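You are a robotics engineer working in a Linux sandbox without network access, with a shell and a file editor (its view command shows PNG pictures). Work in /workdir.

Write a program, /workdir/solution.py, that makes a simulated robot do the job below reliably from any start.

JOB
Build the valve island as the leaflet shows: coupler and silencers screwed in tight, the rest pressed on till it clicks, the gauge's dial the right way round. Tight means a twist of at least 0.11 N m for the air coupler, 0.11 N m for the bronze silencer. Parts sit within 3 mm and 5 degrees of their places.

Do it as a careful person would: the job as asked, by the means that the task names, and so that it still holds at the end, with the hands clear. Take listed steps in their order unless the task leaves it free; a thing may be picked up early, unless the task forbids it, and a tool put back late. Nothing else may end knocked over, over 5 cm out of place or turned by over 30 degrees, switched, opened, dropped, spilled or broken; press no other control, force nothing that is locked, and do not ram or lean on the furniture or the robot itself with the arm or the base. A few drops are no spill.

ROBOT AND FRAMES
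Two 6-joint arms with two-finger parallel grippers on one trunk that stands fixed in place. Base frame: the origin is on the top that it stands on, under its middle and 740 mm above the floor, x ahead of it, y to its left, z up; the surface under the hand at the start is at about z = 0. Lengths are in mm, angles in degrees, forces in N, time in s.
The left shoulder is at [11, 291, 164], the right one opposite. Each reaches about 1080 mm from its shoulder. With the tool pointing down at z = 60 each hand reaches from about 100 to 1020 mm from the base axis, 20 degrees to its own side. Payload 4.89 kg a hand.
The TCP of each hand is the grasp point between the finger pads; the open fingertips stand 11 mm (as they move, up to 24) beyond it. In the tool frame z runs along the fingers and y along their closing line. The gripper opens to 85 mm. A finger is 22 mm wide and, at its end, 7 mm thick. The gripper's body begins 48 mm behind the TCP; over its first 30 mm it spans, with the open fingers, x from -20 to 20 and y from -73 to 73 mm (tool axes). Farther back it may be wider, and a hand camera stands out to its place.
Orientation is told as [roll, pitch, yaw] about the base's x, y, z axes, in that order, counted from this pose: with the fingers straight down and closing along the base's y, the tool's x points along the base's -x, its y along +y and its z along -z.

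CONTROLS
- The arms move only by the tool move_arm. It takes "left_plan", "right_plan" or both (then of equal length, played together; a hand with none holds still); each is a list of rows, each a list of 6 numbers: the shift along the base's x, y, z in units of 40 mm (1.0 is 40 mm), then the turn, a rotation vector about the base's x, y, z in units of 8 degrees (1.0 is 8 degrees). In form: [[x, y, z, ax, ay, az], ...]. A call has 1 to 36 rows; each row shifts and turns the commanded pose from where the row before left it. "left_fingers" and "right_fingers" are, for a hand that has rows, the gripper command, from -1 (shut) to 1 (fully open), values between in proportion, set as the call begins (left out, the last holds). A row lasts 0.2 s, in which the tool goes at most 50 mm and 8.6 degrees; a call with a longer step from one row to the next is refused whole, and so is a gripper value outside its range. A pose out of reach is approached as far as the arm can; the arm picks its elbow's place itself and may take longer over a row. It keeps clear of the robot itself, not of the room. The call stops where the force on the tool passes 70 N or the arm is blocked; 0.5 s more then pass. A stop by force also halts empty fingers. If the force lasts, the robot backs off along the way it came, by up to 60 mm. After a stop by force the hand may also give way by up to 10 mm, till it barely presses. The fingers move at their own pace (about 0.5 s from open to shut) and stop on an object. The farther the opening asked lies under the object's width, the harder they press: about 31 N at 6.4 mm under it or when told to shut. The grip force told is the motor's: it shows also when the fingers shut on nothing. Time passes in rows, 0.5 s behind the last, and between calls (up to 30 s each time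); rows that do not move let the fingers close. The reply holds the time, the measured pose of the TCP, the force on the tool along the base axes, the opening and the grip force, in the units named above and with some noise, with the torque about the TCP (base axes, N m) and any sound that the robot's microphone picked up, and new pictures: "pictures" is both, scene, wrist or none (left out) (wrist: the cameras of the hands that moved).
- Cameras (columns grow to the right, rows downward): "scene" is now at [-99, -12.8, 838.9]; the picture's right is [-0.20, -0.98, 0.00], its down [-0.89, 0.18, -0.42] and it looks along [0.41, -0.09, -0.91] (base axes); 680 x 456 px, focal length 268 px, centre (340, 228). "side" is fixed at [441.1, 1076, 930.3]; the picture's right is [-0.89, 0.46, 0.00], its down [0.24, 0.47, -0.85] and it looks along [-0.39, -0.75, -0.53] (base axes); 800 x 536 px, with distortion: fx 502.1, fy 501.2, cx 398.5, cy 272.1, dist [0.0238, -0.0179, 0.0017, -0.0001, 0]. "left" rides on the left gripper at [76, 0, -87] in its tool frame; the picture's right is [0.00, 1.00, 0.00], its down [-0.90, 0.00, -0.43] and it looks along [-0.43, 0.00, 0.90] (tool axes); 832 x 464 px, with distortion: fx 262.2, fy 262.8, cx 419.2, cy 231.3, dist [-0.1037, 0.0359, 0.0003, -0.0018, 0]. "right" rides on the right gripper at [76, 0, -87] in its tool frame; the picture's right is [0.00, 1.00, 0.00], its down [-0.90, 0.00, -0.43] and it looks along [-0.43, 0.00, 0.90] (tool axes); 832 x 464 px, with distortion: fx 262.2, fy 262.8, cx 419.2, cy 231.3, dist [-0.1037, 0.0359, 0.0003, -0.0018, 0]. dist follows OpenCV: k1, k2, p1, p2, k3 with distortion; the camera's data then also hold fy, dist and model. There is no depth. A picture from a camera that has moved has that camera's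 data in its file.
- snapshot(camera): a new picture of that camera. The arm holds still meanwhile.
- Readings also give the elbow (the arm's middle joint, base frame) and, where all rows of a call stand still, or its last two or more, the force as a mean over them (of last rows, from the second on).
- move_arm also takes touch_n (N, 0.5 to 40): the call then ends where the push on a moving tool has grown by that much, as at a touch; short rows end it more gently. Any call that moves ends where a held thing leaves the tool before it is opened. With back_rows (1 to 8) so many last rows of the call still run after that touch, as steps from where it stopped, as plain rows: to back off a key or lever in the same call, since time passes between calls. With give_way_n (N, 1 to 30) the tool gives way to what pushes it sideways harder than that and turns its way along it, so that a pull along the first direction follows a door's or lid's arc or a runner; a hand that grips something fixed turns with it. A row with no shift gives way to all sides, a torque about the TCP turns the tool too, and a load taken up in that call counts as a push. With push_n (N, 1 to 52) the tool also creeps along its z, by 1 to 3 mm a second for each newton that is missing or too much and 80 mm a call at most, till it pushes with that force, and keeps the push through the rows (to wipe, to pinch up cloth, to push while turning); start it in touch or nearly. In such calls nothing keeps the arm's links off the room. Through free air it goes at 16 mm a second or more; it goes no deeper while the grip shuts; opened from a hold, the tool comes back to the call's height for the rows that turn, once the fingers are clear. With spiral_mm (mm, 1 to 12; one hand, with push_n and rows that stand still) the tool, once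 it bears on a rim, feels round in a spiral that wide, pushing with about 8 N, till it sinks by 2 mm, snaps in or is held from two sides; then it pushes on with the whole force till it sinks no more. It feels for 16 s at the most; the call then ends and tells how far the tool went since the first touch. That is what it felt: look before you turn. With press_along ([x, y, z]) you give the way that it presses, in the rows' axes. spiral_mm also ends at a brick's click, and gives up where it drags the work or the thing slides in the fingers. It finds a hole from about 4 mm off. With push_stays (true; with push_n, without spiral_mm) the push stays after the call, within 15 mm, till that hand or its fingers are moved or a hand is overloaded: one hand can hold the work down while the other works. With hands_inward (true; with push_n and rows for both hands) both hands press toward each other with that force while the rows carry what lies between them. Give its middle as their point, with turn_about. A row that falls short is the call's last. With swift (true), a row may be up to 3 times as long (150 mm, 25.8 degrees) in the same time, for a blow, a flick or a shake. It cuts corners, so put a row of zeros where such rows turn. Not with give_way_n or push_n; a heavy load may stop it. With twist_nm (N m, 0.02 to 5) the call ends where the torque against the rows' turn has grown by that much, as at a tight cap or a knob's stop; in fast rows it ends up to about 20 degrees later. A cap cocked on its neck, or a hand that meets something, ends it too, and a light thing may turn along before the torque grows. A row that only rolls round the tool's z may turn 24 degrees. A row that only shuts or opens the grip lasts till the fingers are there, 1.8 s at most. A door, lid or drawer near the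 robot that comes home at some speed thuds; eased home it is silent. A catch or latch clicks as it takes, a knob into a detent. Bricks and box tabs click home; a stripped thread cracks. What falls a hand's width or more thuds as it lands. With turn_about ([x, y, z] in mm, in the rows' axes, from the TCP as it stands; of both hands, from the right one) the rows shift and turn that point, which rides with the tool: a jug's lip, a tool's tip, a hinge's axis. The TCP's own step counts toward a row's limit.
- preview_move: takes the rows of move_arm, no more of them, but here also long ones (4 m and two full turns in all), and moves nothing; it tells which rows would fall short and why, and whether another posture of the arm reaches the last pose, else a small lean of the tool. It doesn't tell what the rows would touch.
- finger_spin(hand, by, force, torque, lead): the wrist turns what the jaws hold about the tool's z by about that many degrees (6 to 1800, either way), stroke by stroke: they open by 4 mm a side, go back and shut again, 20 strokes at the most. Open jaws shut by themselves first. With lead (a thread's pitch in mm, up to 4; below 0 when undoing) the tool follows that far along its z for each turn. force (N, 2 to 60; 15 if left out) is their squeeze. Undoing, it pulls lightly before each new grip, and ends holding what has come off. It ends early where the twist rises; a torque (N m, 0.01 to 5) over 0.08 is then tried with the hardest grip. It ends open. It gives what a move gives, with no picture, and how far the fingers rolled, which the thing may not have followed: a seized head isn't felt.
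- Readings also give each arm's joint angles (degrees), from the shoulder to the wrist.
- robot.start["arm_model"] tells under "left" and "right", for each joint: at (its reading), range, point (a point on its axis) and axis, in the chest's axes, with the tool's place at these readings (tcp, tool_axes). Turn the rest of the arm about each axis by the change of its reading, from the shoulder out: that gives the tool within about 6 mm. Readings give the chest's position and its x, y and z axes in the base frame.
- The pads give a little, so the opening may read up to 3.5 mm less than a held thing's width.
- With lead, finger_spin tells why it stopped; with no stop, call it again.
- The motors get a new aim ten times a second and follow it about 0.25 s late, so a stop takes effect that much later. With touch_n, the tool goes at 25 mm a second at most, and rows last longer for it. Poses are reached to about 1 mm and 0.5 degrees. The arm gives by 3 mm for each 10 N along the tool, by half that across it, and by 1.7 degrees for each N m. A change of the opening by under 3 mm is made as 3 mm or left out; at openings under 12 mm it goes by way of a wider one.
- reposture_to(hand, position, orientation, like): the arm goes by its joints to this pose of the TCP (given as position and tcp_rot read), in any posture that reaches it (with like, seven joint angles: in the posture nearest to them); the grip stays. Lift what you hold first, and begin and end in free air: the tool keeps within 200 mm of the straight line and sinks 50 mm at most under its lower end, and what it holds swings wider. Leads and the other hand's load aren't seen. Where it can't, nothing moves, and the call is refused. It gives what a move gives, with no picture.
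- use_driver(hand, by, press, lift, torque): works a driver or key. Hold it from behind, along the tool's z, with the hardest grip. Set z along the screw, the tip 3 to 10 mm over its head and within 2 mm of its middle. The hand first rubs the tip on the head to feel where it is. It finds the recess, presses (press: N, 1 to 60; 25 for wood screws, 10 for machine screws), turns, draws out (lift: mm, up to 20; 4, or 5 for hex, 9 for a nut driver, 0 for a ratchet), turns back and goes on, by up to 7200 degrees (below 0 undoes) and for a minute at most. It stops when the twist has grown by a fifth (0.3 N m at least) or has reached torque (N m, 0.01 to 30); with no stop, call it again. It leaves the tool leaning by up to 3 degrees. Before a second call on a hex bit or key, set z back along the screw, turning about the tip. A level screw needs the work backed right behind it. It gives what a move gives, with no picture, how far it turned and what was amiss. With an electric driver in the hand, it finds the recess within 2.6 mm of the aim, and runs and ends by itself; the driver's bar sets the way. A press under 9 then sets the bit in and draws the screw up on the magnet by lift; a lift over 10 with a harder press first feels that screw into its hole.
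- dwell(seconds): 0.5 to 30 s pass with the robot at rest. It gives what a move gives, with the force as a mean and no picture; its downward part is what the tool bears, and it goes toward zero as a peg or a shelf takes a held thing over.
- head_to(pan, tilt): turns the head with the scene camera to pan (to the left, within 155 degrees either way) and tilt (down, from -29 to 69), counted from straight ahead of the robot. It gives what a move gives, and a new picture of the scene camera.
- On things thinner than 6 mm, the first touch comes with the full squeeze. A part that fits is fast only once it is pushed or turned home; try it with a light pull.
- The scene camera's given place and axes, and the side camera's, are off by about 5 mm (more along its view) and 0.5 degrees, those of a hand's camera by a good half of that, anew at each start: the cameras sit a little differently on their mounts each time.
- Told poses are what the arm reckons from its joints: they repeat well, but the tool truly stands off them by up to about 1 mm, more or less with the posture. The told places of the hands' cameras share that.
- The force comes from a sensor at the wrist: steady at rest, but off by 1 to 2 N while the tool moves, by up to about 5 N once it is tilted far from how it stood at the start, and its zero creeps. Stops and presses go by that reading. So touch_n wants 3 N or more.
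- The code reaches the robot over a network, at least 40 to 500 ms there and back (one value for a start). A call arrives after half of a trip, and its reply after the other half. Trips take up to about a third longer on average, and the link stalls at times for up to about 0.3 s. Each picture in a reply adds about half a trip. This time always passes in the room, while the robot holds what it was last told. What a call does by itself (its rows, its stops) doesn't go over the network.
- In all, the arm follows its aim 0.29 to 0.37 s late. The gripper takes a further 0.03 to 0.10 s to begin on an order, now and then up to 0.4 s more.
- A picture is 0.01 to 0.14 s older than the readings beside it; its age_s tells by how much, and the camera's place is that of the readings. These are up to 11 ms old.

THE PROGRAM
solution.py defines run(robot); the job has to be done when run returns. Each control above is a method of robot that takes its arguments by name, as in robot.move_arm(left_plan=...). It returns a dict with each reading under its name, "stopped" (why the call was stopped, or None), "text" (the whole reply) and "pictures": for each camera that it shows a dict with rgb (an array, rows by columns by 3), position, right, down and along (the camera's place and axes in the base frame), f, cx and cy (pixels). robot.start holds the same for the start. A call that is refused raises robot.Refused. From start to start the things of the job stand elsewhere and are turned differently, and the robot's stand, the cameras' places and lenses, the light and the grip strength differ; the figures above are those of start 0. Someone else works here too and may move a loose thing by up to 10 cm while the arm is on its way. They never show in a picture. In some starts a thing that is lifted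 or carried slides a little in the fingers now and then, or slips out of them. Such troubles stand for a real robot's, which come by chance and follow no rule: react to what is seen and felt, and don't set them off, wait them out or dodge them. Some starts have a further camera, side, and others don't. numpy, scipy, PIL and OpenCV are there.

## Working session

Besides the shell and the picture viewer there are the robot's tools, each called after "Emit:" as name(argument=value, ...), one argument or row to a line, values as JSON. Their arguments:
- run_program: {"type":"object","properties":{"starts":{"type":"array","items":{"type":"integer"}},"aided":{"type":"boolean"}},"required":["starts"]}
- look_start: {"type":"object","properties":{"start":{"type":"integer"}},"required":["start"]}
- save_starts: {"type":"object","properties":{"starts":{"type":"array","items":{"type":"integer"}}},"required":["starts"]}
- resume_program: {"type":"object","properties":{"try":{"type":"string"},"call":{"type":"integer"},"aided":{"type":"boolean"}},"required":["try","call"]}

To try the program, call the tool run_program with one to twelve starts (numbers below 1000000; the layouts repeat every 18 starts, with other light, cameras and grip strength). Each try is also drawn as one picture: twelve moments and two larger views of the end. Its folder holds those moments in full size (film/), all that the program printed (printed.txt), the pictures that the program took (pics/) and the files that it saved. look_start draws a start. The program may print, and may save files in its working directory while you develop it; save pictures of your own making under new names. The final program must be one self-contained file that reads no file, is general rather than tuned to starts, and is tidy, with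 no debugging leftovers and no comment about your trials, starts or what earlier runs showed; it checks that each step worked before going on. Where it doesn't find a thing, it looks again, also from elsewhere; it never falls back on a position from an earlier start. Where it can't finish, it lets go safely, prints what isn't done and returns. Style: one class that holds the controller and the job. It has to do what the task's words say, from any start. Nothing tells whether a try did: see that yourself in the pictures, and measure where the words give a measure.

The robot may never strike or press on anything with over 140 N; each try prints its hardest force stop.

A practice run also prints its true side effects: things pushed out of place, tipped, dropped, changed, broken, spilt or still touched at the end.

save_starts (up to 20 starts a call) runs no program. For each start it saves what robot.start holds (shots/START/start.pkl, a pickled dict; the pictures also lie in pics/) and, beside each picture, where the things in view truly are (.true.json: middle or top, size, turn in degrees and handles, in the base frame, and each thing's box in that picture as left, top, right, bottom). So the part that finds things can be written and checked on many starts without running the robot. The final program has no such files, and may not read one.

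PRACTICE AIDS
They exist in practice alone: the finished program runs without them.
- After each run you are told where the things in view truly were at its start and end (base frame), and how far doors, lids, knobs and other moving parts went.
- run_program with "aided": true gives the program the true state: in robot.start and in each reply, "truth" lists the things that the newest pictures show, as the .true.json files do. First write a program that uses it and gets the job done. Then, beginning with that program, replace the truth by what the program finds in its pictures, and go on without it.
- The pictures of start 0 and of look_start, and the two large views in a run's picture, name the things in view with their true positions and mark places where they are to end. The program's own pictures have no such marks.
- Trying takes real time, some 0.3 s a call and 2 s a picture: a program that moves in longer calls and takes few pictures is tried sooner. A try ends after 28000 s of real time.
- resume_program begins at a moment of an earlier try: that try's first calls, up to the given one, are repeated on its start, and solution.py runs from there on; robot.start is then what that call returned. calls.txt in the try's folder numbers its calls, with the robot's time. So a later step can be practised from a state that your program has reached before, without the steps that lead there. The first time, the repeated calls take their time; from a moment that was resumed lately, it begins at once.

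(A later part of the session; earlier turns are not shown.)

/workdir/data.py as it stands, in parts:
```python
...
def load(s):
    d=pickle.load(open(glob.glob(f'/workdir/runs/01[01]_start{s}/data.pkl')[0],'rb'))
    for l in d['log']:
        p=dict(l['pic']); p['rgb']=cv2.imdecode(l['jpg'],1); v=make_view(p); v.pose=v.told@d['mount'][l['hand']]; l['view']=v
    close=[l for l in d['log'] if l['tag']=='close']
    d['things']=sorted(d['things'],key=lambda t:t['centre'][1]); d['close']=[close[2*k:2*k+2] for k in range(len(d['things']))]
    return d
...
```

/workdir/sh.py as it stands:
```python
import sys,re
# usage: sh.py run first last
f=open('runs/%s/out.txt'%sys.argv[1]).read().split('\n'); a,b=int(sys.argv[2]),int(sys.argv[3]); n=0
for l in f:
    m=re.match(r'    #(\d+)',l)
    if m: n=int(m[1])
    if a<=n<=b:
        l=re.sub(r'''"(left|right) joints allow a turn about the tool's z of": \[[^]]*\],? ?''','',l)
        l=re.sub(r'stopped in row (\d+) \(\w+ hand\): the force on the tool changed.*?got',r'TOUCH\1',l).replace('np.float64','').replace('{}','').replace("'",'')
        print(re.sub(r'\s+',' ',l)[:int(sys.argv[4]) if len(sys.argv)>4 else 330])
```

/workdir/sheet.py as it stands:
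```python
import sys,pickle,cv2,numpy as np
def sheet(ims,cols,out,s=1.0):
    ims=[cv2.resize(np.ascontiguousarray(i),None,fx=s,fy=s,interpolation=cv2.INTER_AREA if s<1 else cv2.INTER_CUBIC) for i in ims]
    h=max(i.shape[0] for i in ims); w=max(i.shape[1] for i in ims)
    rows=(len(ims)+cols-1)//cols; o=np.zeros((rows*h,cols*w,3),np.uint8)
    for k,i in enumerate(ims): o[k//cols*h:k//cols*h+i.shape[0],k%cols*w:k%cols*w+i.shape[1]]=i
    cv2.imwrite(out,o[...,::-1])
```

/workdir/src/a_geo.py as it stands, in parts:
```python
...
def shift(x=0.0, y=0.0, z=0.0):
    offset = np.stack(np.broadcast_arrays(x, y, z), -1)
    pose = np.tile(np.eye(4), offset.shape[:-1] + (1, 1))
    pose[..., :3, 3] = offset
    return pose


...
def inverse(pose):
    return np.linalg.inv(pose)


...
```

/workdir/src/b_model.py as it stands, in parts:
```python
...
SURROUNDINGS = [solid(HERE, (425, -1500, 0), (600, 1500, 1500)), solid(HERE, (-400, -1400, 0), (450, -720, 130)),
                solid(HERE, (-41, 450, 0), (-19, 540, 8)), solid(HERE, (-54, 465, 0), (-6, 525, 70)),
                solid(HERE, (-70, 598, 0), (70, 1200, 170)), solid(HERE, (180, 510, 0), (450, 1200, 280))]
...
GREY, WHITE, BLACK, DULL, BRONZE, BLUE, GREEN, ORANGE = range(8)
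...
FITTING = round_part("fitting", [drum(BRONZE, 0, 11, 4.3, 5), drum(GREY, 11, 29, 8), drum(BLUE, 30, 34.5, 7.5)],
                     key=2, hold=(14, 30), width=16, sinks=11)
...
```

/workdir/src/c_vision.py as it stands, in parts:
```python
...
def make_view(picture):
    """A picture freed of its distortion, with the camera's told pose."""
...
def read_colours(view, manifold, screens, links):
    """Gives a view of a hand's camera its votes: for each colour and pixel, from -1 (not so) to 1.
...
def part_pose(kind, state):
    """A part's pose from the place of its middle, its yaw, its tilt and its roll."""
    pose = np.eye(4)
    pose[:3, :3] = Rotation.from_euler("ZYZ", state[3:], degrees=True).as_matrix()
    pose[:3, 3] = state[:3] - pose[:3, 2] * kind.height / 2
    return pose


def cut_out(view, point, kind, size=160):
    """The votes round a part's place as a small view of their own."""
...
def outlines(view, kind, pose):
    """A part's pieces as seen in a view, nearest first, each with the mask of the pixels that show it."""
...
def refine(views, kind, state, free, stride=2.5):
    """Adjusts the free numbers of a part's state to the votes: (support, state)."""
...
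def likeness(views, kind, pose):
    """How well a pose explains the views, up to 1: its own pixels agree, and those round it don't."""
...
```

```bash
cd /workdir; python sh.py 012_start7 304 316 250 | grep -v snap; echo ...; python sh.py 012_start7 452 468 250| grep -v snap;  echo ...; python sh.py 012_start7 690 704 250| grep -v snap
```

```text
 #304 946 move r n1 d[-0.1 0.8 0.2] -> p[363.4 29.2 78. ] r[ 0. -29.6 140.3] F[-0.4 0.4 0. ] g79.2 
 #305 949 move r n3 d[ -0.5 -0.2 -55. ] {touch_n: 6} -> p[362.5 29.1 23.3] r[ 0.1 -30.2 140.3] F[-0.3 0.4 0. ] g79.2 
 #306 950 move r n1 d[ 0.4 -0.1 -0.3] -> p[362.5 29. 22.4] r[ 0.2 -30.1 140.3] F[-0.1 0.5 -0.4] g79.2 
 #307 950 move r n1 d[ 0.4 -0. 0.6] -> p[363.2 28.5 23.3] r[ -0.5 -29.7 140.6] F[ 0.2 0.2 -0.4] g79.2 
 #308 951 move r n1 d[-0.3 0.5 -0.3] -> p[362.4 29.1 23.2] r[ 0.1 -30.1 140.3] F[-0.2 0.5 -0.3] g79.2 
 #309 953 move r n2 d[0. 0. 0.] {right_fingers: -1.0} -> p[362.5 28.9 23.6] r[ 0.2 -30.2 140.2] F[-0.9 0.2 2.5] g64.0 
 #310 954 move r n3 d[ 0. 0. 55.] -> p[362.3 29.1 78.1] r[ 0.2 -30.1 140.2] F[-0.4 0.4 -0.6] g20.0 stopped in row 3 (right hand): the held thing left the tool; the commanded pose is now the measured one {stopped in row 3 (right hand): the held thing 
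 #311 956 move r n2 d[0. 0. 0.] {right_fingers: (0.86)} -> p[362.2 29.1 78.1] r[ 0.2 -30.1 140.2] F[ 0. 0.1 -0.7] g79.2 
 #312 957 move r n3 d[ 0. 0. 55.] -> p[362. 29. 133.1] r[ 0.2 -30.1 140.2] F[-0.5 0.5 -0.9] g79.2 
957 pick = False (cpu 0.1, #312)
957 choose = <blue valve [181.5 -19.6 12. ] t90 y-144 L0.77> (cpu 0.0, #312)
957 plan = [blue valve right w64 gap79 cost66 pick[181.4 -19.5 25. ] lean8 place[200.4 30.1 24.9] lean8 grip[ -0. -13. 25.4] ] (cpu 1.0, #312)
957 > inspect [181.5 -19.6 12. ] right
 #313 961 move r n10 d[-180.5 10.2 -44.7] {right_fingers: 1.0} -> p[182.5 39. 88.3] r[-0.1 -0.1 90.1] F[0.4 0.3 0.1] g85.1 
 #315 967 move r n23 d[ -0.8 -97.5 10.1] {right_fingers: 1.0} -> p[180.3 -58.5 98.7] r[ 0.3 -11.8 -90.1] F[0.2 0. 1.2] g85.1 
967 inspect = <blue valve [181.7 -18.4 12. ] t90 y-144 L0.85> (cpu 0.6, #316)
 truth blue valve [(blue solenoid valve, array([0.7, 0.6, 0. ]))]
967 plan = [blue valve right w64 gap79 cost65 pick[180.8 -17.2 25.1] lean0 place[199.1 30.7 25.1] lean0 grip[ -0. -13.1 24. ] ] (cpu 0.8, #316)
...
1221 inspect = <blue valve [361.1 29.6 25.5] t0 y-139 L0.64> (cpu 0.7, #452)
 truth blue valve [(blue solenoid valve, array([ 0.1, -0.4, -0.5]))]
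1221 plan = [blue valve right w64 gap79 cost18 pick[361.1 29.6 29.1] lean0 place[ 280.3 -290. 65.1] lean0 grip[ 0. 0. 29.1] FINAL] (cpu 0.1, #452)
 #453 1224 move r n7 d[-38.5 0.3 -23.8] {right_fingers: (0.86)} -> p[360.5 29.8 83.6] r[ 0. 0.3 -48.9] F[ 0.2 -0.1 0.1] g79.2 
 #454 1225 move r n1 d[ 0.6 -0.2 0.5] -> p[360.6 29.3 84.6] r[ 0.1 -0.2 -48.8] F[ 0.4 -0.2 -0.1] g79.2 
 #455 1226 move r n1 d[ 0.5 0.3 -0.5] -> p[361.9 29.7 83.6] r[ 0. 0.3 -49.3] F[ 0.2 -0.2 0.5] g79.2 
 #456 1227 move r n1 d[-0.8 -0.1 0.5] -> p[360.7 29.6 84.6] r[ -0.4 -0.3 -49.3] F[-0.1 0. 0.4] g79.2 
 #457 1230 move r n3 d[ 0.4 0. -55.5] {touch_n: 6} -> p[360.8 29.7 28.8] r[ 0.1 -0.2 -49.3] F[ 0. -0.4 0.8] g79.2 
 #458 1231 move r n1 d[ 0.3 -0.1 0.3] -> p[360.8 29.6 28.8] r[ 0. 0.3 -48.8] F[ 0.3 -0.4 0.9] g79.2 
 #459 1232 move r n1 d[0.3 0. 0.3] -> p[361.6 29.2 28.7] r[ 0.1 -0.2 -49.3] F[-0.3 -0.1 1. ] g79.2 
 #460 1233 move r n1 d[-0.5 0.4 0.4] -> p[360.5 29.8 29.6] r[ 0. 0.3 -48.8] F[ 0.2 -0.5 0.7] g79.2 
 #461 1234 move r n2 d[0. 0. 0.] {right_fingers: -1.0} -> p[360.5 29.7 30. ] r[ 0. 0.3 -48.8] F[0. 0.1 0.5] g64.0 
 #462 1235 move r n3 d[ 0. 0. 55.] -> p[360.9 30.2 84.3] r[ -0.1 0.3 -48.8] F[ 0.2 0.1 -0.9] g64.0 
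1235 pick = True (cpu 0.0, #462)
 #463 1237 move r n21 d[ -80.6 -320.4 35. ] -> p[373.3 -54.1 116.7] r[ 0.5 0.3 -21.2] F[0.4 0.1 0.7] g0.0 stopped in row 5 (right hand): the held thing left the tool; the commanded pose is now the measured one {stopped in row 5 (right hand): the held
1237 fit = False (cpu 0.0, #463)
1237 > inspect [373.3 -54.1 0. ]
 #464 1238 move r n3 d[45.9 0.1 96.6] {right_fingers: 1.0} -> p[419.3 -53.9 213.2] r[-0.1 -0.2 -0.1] F[0.1 0.6 0.3] g85.1 
 #466 1240 move r n5 d[-38. 8.8 4. ] {right_fingers: 1.0} -> p[381.1 -45.3 217.1] r[ -2.9 -11.4 -29.7] F[ 0.1 -0.5 0.7] g85.1 
1240 inspect = <blue valve [367.2 4.9 25.5] t0 y-131 L0.60> <fitting [ 402.2 -317.4 8. ] t90 y-35 L0.71> <fitting [ 402.8 -216.9 8. ] t90 y-18 L0.77> (cpu 0.7, #467)
 truth blue valve [(blue solenoid valve, array([ 0.2, -0.1, -0.5]))]
 truth fitting [(push-in fitting, array([ 0.2, -1.4, -0. ]))]
 truth fitting [(push-in fitting, array([-0.2, -0.9, -0. ]))]
1240 recover = None (cpu 0.7, #467)
1240 choose = <blue valve [367.2 4.9 25.5] t0 y-131 L0.60> (cpu 0.0, #467)
1240 plan = [blue valve right w64 gap79 cost16 pick[367.2 4.9 29.1] lean0 place[ 280.3 -290. 65.1] lean0 grip[ 0. 0. 29.1] FINAL] (cpu 0.1, #467)
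1240 > inspect [367.2 4.9 25.5] right
 #468 1243 move r n5 d[ 44.8 50.3 -118.4] {right_fingers: 1.0} -> p[426. 5.5 98.5] r[-0.3 0.1 0.4] F[-0.2 -0.4 0.5] g85.1 
...
 #690 1665 move r n3 d[ 0. 0. 55.] -> p[ 4. -270.1 78.9] r[ 0.1 59.8 140.4] F[ 0.1 -2. 1.8] g16.0 
1665 pick = True (cpu 0.0, #690)
 #691 1670 move r n21 d[ 20.7 100.2 11.1] -> p[ 24.6 -169.8 90.6] r[ 0.2 -30. -0.1] F[ 0.1 -0.9 1. ] g15.7 
 #692 1671 move r n1 d[ 0.2 -0. -0.5] -> p[ 24.5 -169.6 89.3] r[ 0.1 -30. 0.1] F[ 0.2 -0.8 1. ] g15.7 
 #693 1672 move r n1 d[ 0.3 -0.2 0.8] -> p[ 24.5 -169.9 90.1] r[ 0.1 -30. 0.1] F[ 0. -0.6 0.9] g15.7 
 #694 1673 move r n1 d[0.3 0.1 0. ] -> p[ 25.2 -170. 90.1] r[ -0.6 -30.1 0. ] F[ 0.2 -0.6 1.1] g15.7 
 #695 1675 move r n2 d[ -0.4 0.2 -48. ] {touch_n: 4} -> p[ 25.2 -169.4 42.5] r[ -0.1 -30. 0.2] F[ 0.6 -0.7 1.3] g15.7 
 #696 1677 move r n6 d[ -0.4 -0.4 -11.4] {touch_n: 3.5} -> p[ 24.6 -169.9 34.8] r[ 0. -30. 0.1] F[ 0.7 -0.5 1.8] g15.7 TOUCH6 {stopped in row 6 (right hand): "the force on the tool changed by as much as was asked; the commanded pose now lies on the r
 #697 1678 move r n2 d[0. 0. 0.] {right_fingers: (-0.44)} -> p[ 24.6 -169.9 34.8] r[ 0. -30. 0.1] F[ 0.6 -0.5 1.5] g24.3 
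 #698 1680 move r n3 d[ 0. 0. 55.] -> p[ 24.6 -169.9 90. ] r[ 0. -30. 0.1] F[ 0.9 -0.7 0.9] g24.3 
1680 put_down = True (cpu 0.0, #698)
1680 choose = <fitting [ 40.3 -169.8 17.2] t0 y180 L1.00> (cpu 0.0, #698)
1680 plan = [fitting right w16 gap31 cost9 pick[ 40.3 -169.8 40.9] lean0 place[ 220.3 -240. 65.9] lean0 grip[ 0. 0. 41.] FINAL] (cpu 0.5, #698)
1680 > inspect [ 40.3 -169.8 17.2] right
 #699 1682 move r n6 d[74.5 -0.3 -0.3] {right_fingers: 1.0} -> p[ 99.5 -169.7 88.9] r[-0.2 -0.1 -0.1] F[ 0.1 -0.5 0.9] g85.1 
 #701 1688 move r n23 d[-98.1 0.1 11.4] {right_fingers: 1.0} -> p[ 1.3 -170.1 100.4] r[ 0.2 -11.8 180. ] F[ 0.7 -0.5 0.6] g85.1 
1688 inspect = (cpu 0.5, #702)
1688 choose = <fitting [ 97.5 -615.8 8. ] t90 y84 L0.68> (cpu 0.0, #702)
1688 plan = [fitting right w16 gap31 cost74 pick[ 99.6 -626.6 28.5] lean30 place[ 135.7 -663. 28.2] lean60 grip[20.5 0. 28.2] ] (cpu 0.6, #702)
1688 > inspect [ 97.5 -615.8 8. ] right
 #703 1696 move r n30 d[ 147.3 -474.8 -12.5] {right_fingers: 1.0} -> p[ 148. -644.8 88.3] r[ -0.1 -0.1 -30. ] F[ 0.5 -0.1 1. ] g85.1 
```

```bash
cd /workdir; ls runs/012_start1/pics | grep -E '^66.*png'; ls runs/012_start7/pics | grep -E '^(69|70).*png'; cat runs/012_start1/pics/662_right.json | head -c 900; cat data.py | head -60
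```

```text
668_right.png
705_left.png
708_left.png
import pickle,glob,os
for f in 'src/a_geo src/b_model src/c_vision'.split(): exec(open(f'/workdir/{f}.py').read())
from sheet import sheet
STARTS=[0,1,2,4,5,6,7,8,9,10,11,12,13,14,15,17]
def load(s):
    d=pickle.load(open(glob.glob(f'/workdir/runs/01[01]_start{s}/data.pkl')[0],'rb'))
    for l in d['log']:
        p=dict(l['pic']); p['rgb']=cv2.imdecode(l['jpg'],1); v=make_view(p); v.pose=v.told@d['mount'][l['hand']]; l['view']=v
    close=[l for l in d['log'] if l['tag']=='close']
    d['things']=sorted(d['things'],key=lambda t:t['centre'][1]); d['close']=[close[2*k:2*k+2] for k in range(len(d['things']))]
    return d
def crop(v,P,r=45,z=2):
    u=pixels(v,np.array(P,float)); M=np.array([[z,0,r*z-u[0]*z],[0,z,r*z-u[1]*z]])
    return cv2.warpAffine(v.rgb,M,(2*r*z,2*r*z),flags=cv2.INTER_CUBIC)cat: runs/012_start1/pics/662_right.json: No such file or directory
```

```bash
cd /workdir; for s in 0 1 7 11; do grep -E 'inspect = .*fitting \[[^]]*\] t0' runs/012_start$s/out.txt | sed -E 's/.*(<fitting \[[^]]*\] t0[^>]*>).*#([0-9]+).*/\1 \2/' | while read l; do n=${l##* }; echo $s $l $(ls runs/012_start$s/pics | grep -E "^($((n-1))|$((n-3))|$n|$((n-2)))_.*png"); done; done; cat sheet.py
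```

```text
0 <fitting [ 491. -420.5 17.2] t0 y0 L0.46> 485
0 <fitting [449.6 -60.9 17.2] t0 y0 L0.54> 531
0 <fitting [ 331.1 -541. 17.2] t0 y0 L0.57> 600
0 <fitting [ 450.6 -260.1 17.2] t0 y0 L0.51> 657 655_right.png
0 <fitting [ 130.7 -141.2 17.2] t0 y0 L0.47> 761 759_right.png 761_right.png
1 <fitting [449. 79.2 17.2] t0 y0 L0.52> 573
1 <fitting [448.7 -81.3 17.2] t0 y0 L0.49> 711
1 <fitting [ 129.1 -120. 17.2] t0 y0 L0.60> 756
7 <fitting [ 121. -129.4 17.2] t0 y0 L0.45> 587
7 <fitting [400.7 29.7 17.2] t0 y0 L0.64> 657
7 <fitting [ 41.2 -651. 17.2] t0 y0 L0.51> 728
7 <fitting [ 80.3 -210.3 17.2] t0 y0 L0.56> 796
7 <fitting [ 39.2 -169.9 17.2] t0 y0 L0.57> 919 916_right.png 918_right.png
11 <fitting [ 312.3 -208.9 17.2] t0 y0 L0.45> 418 416_left.png
11 <fitting [ -0.9 -609.3 17.2] t0 y0 L0.54> 659
11 <fitting [ 360.3 -127.9 17.2] t0 y0 L0.44> 728
11 <fitting [ 240.1 -169.4 17.2] t0 y0 L0.48> 769
11 <fitting [ 439.5 -730. 17.2] t0 y0 L0.53> 837
11 <fitting [ 399.5 -848.9 17.2] t0 y0 L0.46> 892 892_right.png
11 <fitting [ 320. -889.8 17.2] t0 y0 L0.54> 935
import sys,pickle,cv2,numpy as np
def sheet(ims,cols,out,s=1.0):
    ims=[cv2.resize(np.ascontiguousarray(i),None,fx=s,fy=s,interpolation=cv2.INTER_AREA if s<1 else cv2.INTER_CUBIC) for i in ims]
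    h=max(i.shape[0] for i in ims); w=max(i.shape[1] for i in ims)
    rows=(len(ims)+cols-1)//cols; o=np.zeros((rows*h,cols*w,3),np.uint8)
    for k,i in enumerate(ims): o[k//cols*h:k//cols*h+i.shape[0],k%cols*w:k%cols*w+i.shape[1]]=i
    cv2.imwrite(out,o[...,::-1])
```

```bash
cd /workdir; cat > t9.py <<'E'
from data import *
import json
def view(path):
    j=json.load(open(path[:-4]+'.json')); j=j.get('camera',j); j['rgb']=cv2.imread(path)[...,::-1]; return make_view(j)
MAN={0:(310,-90),1:(310,10),7:(260,-240),11:(260,-440)}
ims=[]
for s,n,P in ((0,'655_right',(450.6,-260.1)),(0,'759_right',(130.7,-141.2)),(0,'761_right',(130.7,-141.2)),(7,'916_right',(39.2,-169.9)),(7,'918_right',(39.2,-169.9)),(11,'416_left',(312.3,-208.9)),(11,'892_right',(399.5,-848.9))):
    v=view(f'runs/012_start{s}/pics/{n}.png'); read_colours(v,shift(*MAN[s]),[SURROUNDINGS[0]],[])
    p=np.array([*P,17.2]); cut=[cut_out(v,p,FITTING)]; sc,st=refine(cut,FITTING,np.array([*p,0,0,0]),(0,1)); pose=part_pose(FITTING,st)
    c=cut_out(v,st[:3],FITTING); im=cv2.warpAffine(v.rgb,(c.lens@inverse(v.lens))[:2],(160,160),flags=cv2.INTER_CUBIC); o=im.copy()
    for pc,m in outlines(c,FITTING,pose):
        print(s,n,pc.colour,m.sum(),round(c.votes[pc.colour][m>0].mean(),2) if m.any() else None,end=' | '); cv2.drawContours(o,cv2.findContours(m,1,1)[0],-1,(255,0,0))
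    print(likeness([v],FITTING,pose))
    ims.append([im,o]+[np.repeat((127*(c.votes[k]+1)).astype(np.uint8)[...,None],3,2) for k in (BLUE,GREY)])
sheet([r[k] for k in range(4) for r in ims],7,'v/a.png')
E
python t9.py
```

```text
0 655_right 5 492 0.0 | 0 655_right 0 1007 0.0 | 0 655_right 4 246 0.0 | 0.0
0 759_right 5 744 0.0 | 0 759_right 0 499 0.0 | 0 759_right 4 31 0.0 | 0.0
0 761_right 5 738 0.0 | 0 761_right 0 671 0.0 | 0 761_right 4 85 0.0 | 0.0
7 916_right 5 374 0.0 | 7 916_right 0 826 0.0 | 7 916_right 4 226 0.0 | 0.0
7 918_right 5 244 0.0 | 7 918_right 0 430 0.0 | 7 918_right 4 103 0.0 | 0.0
11 416_left 5 710 0.0 | 11 416_left 0 1308 0.0 | 11 416_left 4 305 0.0 | 0.0
11 892_right 5 859 0.0 | 11 892_right 0 844 0.0 | 11 892_right 4 109 0.0 | 0.0
```

View /workdir/v/a.png

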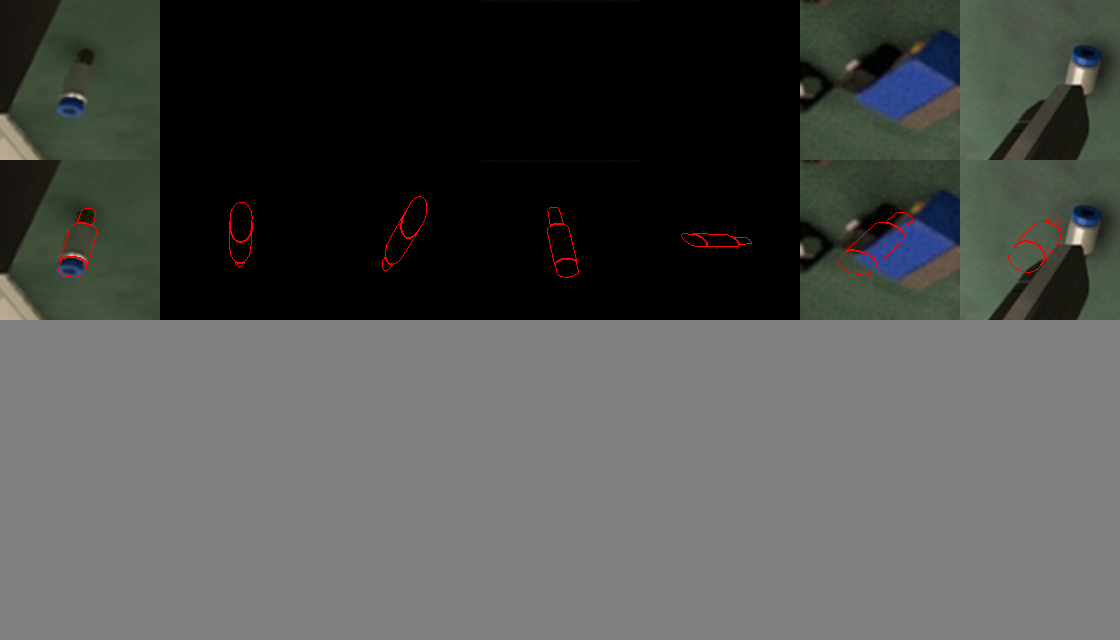

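```bash
cd /workdir; python sh.py 012_start11 230 1050 250 | grep -E 'left the tool|= False|recover|inspect = |survey|do_step|choose = None' | sed -E 's/; the commanded.*//' | awk '/left the tool/{print last; print; n=4; next} n>0{print; n--} {last=$0}' | cut -c1-230; python sh.py 012_start11 836 852 200 | grep -v snap
```

```text
675 inspect = <orange valve [ 159.4 -168.1 12. ] t90 y76 L0.77> (cpu 0.7, #235)
 #244 692 move r n25 d[-6.8 -0.6 5.1] -> p[ 156.6 -167.2 82. ] r[ -0.4 44.9 165.9] F[ 1.1 0. -0.3] g0.0 stopped in row 1 (right hand): the held thing left the tool
692 put_down = False (cpu 0.0, #244)
696 inspect = <blue valve [ 26.8 -218.1 12. ] t90 y-96 L0.72> <green valve [ 72.5 -107.4 12. ] t90 y147 L0.70> <coupler [ 181.3 -164.5 11. ] t90 y18 L0.43> (cpu 0.9, #248)
696 recover = None (cpu 0.9, #248)
761 survey = <orange valve [ 162.9 -167.9 12. ] t90 y78 L0.81> <blue valve [ 26.5 -217.9 12. ] t90 y-95 L0.83> <blue valve [ 299. -147.4 25.5] t0 y18 L0.50> <green valve [ 384.7 -249.1 12. ] t90 y69 L0.75> <green valve [ 74.1 -107
862 inspect = <blue valve [ 298.5 -147.2 25.5] t0 y18 L0.63> (cpu 0.6, #337)
 #347 876 move l n3 d[ 0. 0. 55.] -> p[ 298.1 -147.3 84.2] r[ -0.3 -0.2 107.6] F[ 0.8 -1. -1.4] g0.0 stopped in row 3 (left hand): the held thing left the tool
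879 pick = False (cpu 0.0, #349)
889 inspect = <blue valve [ 26.3 -218.2 12. ] t90 y-96 L0.85> (cpu 0.7, #353)
889 inspect = <blue valve [ 26.3 -218.2 12. ] t90 y-96 L0.85> (cpu 0.7, #353)
 #364 905 move l n17 d[80.2 6.9 6.3] -> p[ 34.8 -197.3 126.2] r[-10.1 -31.8 178. ] F[ 0.1 -0.4 -1.6] g0.0 stopped in row 5 (left hand): the held thing left the tool
905 put_down = False (cpu 0.2, #364)
910 inspect = <blue valve [ 296.2 -199.2 12. ] t90 y2 L0.70> <blue valve [ 30.3 -216.3 12. ] t90 y-99 L0.85> <green valve [ 73.7 -109.1 12. ] t90 y149 L0.76> (cpu 1.0, #368)
910 recover = None (cpu 1.0, #368)
918 inspect = <blue valve [ 30.6 -216.3 12. ] t90 y-100 L0.86> (cpu 0.6, #372)
1215 inspect = <green valve [ 73.3 -108.3 12. ] t90 y147 L0.82> (cpu 0.9, #532)
 #541 1240 move l n22 d[ 39.4 -23.5 6.1] -> p[ 105.9 -131.8 110.9] r[ 21.3 -40.1 1.9] F[ 2.7 -0.1 0.6] g0.0 stopped in row 19 (left hand): the held thing left the tool
1240 put_down = False (cpu 0.0, #541)
1244 inspect = <green valve [ 112. -100.2 12. ] t90 y-81 L0.76> (cpu 0.6, #545)
1244 recover = None (cpu 0.6, #545)
1253 inspect = <green valve [111.6 -99.8 12. ] t90 y-81 L0.84> (cpu 0.7, #549)
1253 inspect = <green valve [111.6 -99.8 12. ] t90 y-81 L0.84> (cpu 0.7, #549)
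 #559 1272 move l n24 d[ 55.2 -68.5 6.1] -> p[ 140.6 -131.2 94.3] r[-44.5 7.5 -73.6] F[-0.2 0.5 -2.1] g0.0 stopped in row 11 (left hand): the held thing left the tool
1272 put_down = False (cpu 0.0, #559)
1276 inspect = <green valve [ 42.8 -188.8 12. ] t90 y-162 L0.67> (cpu 0.5, #563)
1276 recover = None (cpu 0.5, #563)
1284 inspect = <green valve [ 43. -189.4 12. ] t90 y-163 L0.87> (cpu 0.9, #567)
1590 inspect = <fitting [ 360.3 -127.9 17.2] t0 y0 L0.44> (cpu 0.5, #728)
 #739 1609 move l n18 d[-133.3 -261.7 24.2] -> p[ 329.9 -241. 119.3] r[ 0.3 -3.7 -66.4] F[ 1.4 -1.3 0.5] g0.0 stopped in row 7 (left hand): the held thing left the tool
1609 fit = False (cpu 0.1, #739)
1613 inspect = <fitting [ 272.9 -161.4 8. ] t90 y111 L0.73> (cpu 0.5, #743)
1613 recover = None (cpu 0.5, #743)
1622 inspect = <fitting [ 273.2 -161.3 8. ] t90 y115 L0.76> (cpu 0.5, #747)
1804 inspect = <fitting [ 439.5 -730. 17.2] t0 y0 L0.53> (cpu 0.6, #837)
 #845 1814 move r n3 d[ 0. 0. 55.] -> p[ 437.5 -736. 95.1] r[ -0.1 -14.9 75.2] F[-0.4 0.1 -0.1] g0.0 stopped in row 3 (right hand): the held thing left the tool
1817 pick = False (cpu 0.0, #847)
1825 inspect = <fitting [ 422.3 -845.4 8. ] t90 y-117 L0.78> (cpu 0.6, #851)
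1861 inspect = <fitting [ 389.5 -854.3 8. ] t90 y-21 L0.80> (cpu 0.6, #870)
1899 inspect = <fitting [ 314.3 -900.3 8. ] t90 y109 L0.63> <fitting [ 399.5 -848.9 17.2] t0 y0 L0.46> (cpu 0.7, #892)
 #836 1804 move r n19 d[-29.4 89.9 11.6] {right_fingers: 1.0} -> p[ 439.7 -690.8 101.3] r[ 0.2 -12.2 90.3] F[-0.7 -0.7 0. ] g85.3 
1804 inspect = <fitting [ 439.5 -730. 17.2] t0 y0 L0.53> (cpu 0.6, #837)
 truth fitting [(push-in fitting, array([-0.5, 0. , 0.2]))]
1804 plan = [fitting right w16 gap31 cost83 pick[ 437.8 -736.1 40.1] lean15 place[ 226.1 -439.7 64.5] lean15 grip[ 6.3 0. 40.1] FINAL] (cpu 0.1, #837)
 #838 1805 move r n2 d[ -1.5 -45.7 -5.9] {right_fingers: (-0.27)} -> p[ 437.9 -736.2 94.7] r[ 0. -15.1 74.6] F[-0.9 0.2 0.8] g31.5 
 #839 1806 move r n1 d[-0.1 0.1 0.4] -> p[ 437.9 -736.5 95.8] r[ -0.1 -15. 75.3] F[-0.9 0.9 0.6] g31.5 
 #840 1807 move r n1 d[-0.1 0.4 -0.7] -> p[ 438. -736.4 94.8] r[ -0.1 -15. 74.7] F[-0.9 0.4 0.5] g31.5 
 #841 1808 move r n1 d[-0.2 0.3 0.3] -> p[ 437.6 -734.8 95. ] r[ -0.1 -15. 75.3] F[-1.3 0.5 0.4] g31.5 
 #842 1811 move r n3 d[ 0.2 -1.3 -54.9] {touch_n: 6} -> p[ 438.7 -736.8 40.1] r[ 0.2 -14.6 74.7] F[-1.1 0.2 0.4] g31.5 
 #843 1812 move r n1 d[-0.9 0.7 0. ] -> p[ 437.7 -735.9 40. ] r[ 0. -15. 75.3] F[-0.6 -0.4 1. ] g31.5 
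 #844 1813 move r n2 d[0. 0. 0.] {right_fingers: -1.0} -> p[ 437.7 -735.9 40. ] r[ 0. -15. 75.2] F[-0.5 -0.1 0.9] g16.0 
 #845 1814 move r n3 d[ 0. 0. 55.] -> p[ 437.5 -736. 95.1] r[ -0.1 -14.9 75.2] F[-0.4 0.1 -0.1] g0.0 stopped in row 3 (right hand): the held thing left the tool; the commanded pose is now the measured
 #846 1816 move r n2 d[0. 0. 0.] {right_fingers: (-0.27)} -> p[ 437.5 -735.9 95.1] r[ 0. -15. 75.2] F[-1. 0.3 -0.2] g30.9 
 #847 1817 move r n3 d[ 0. 0. 55.] -> p[ 437.5 -735.7 150.6] r[ -0.1 -14.9 75.2] F[-0.7 0.3 0.2] g30.9 
1817 pick = False (cpu 0.0, #847)
1817 choose = <fitting [ 422.1 -844.7 8. ] t90 y-127 L0.76> (cpu 0.0, #847)
1817 plan = [fitting right w16 gap31 cost128 pick[ 419.8 -830.8 26.9] lean45 place[ 422.2 -816.1 30.6] lean45 grip[18.9 0. 31.3] ] (cpu 0.8, #847)
1817 > inspect [ 422.1 -844.7 8. ] right
 #848 1819 move r n3 d[-15.7 -50.3 -62.7] {right_fingers: 1.0} -> p[ 422. -786. 87.6] r[-0.1 -0.3 89.7] F[ 0.4 -0.6 0.1] g85.3 
 #850 1825 move r n23 d[ -0.1 -97.4 9.9] {right_fingers: 1.0} -> p[ 422.3 -883.6 97.4] r[ 0. -11.7 -89.7] F[-0.2 -0.8 -0.8] g85.3 
1825 inspect = <fitting [ 422.3 -845.4 8. ] t90 y-117 L0.78> (cpu 0.6, #851)
 truth fitting [(push-in fitting, array([-0.7, 0.6, -0. ]))]
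1825 plan = [fitting right w16 gap31 cost125 pick[ 420.2 -834.6 28.5] lean30 place[ 380.7 -856.6 27.6] lean60 grip[20.5 0. 28.2] ] (cpu 0.9, #851)
 #852 1828 move r n4 d[ -2. 49.5 -14.4] {right_fingers: (-0.27)} -> p[ 420. -833.7 83. ] r[ 0.1 -30. -79.3] F[ 0.5 -2.1 -1. ] g31.3 
```

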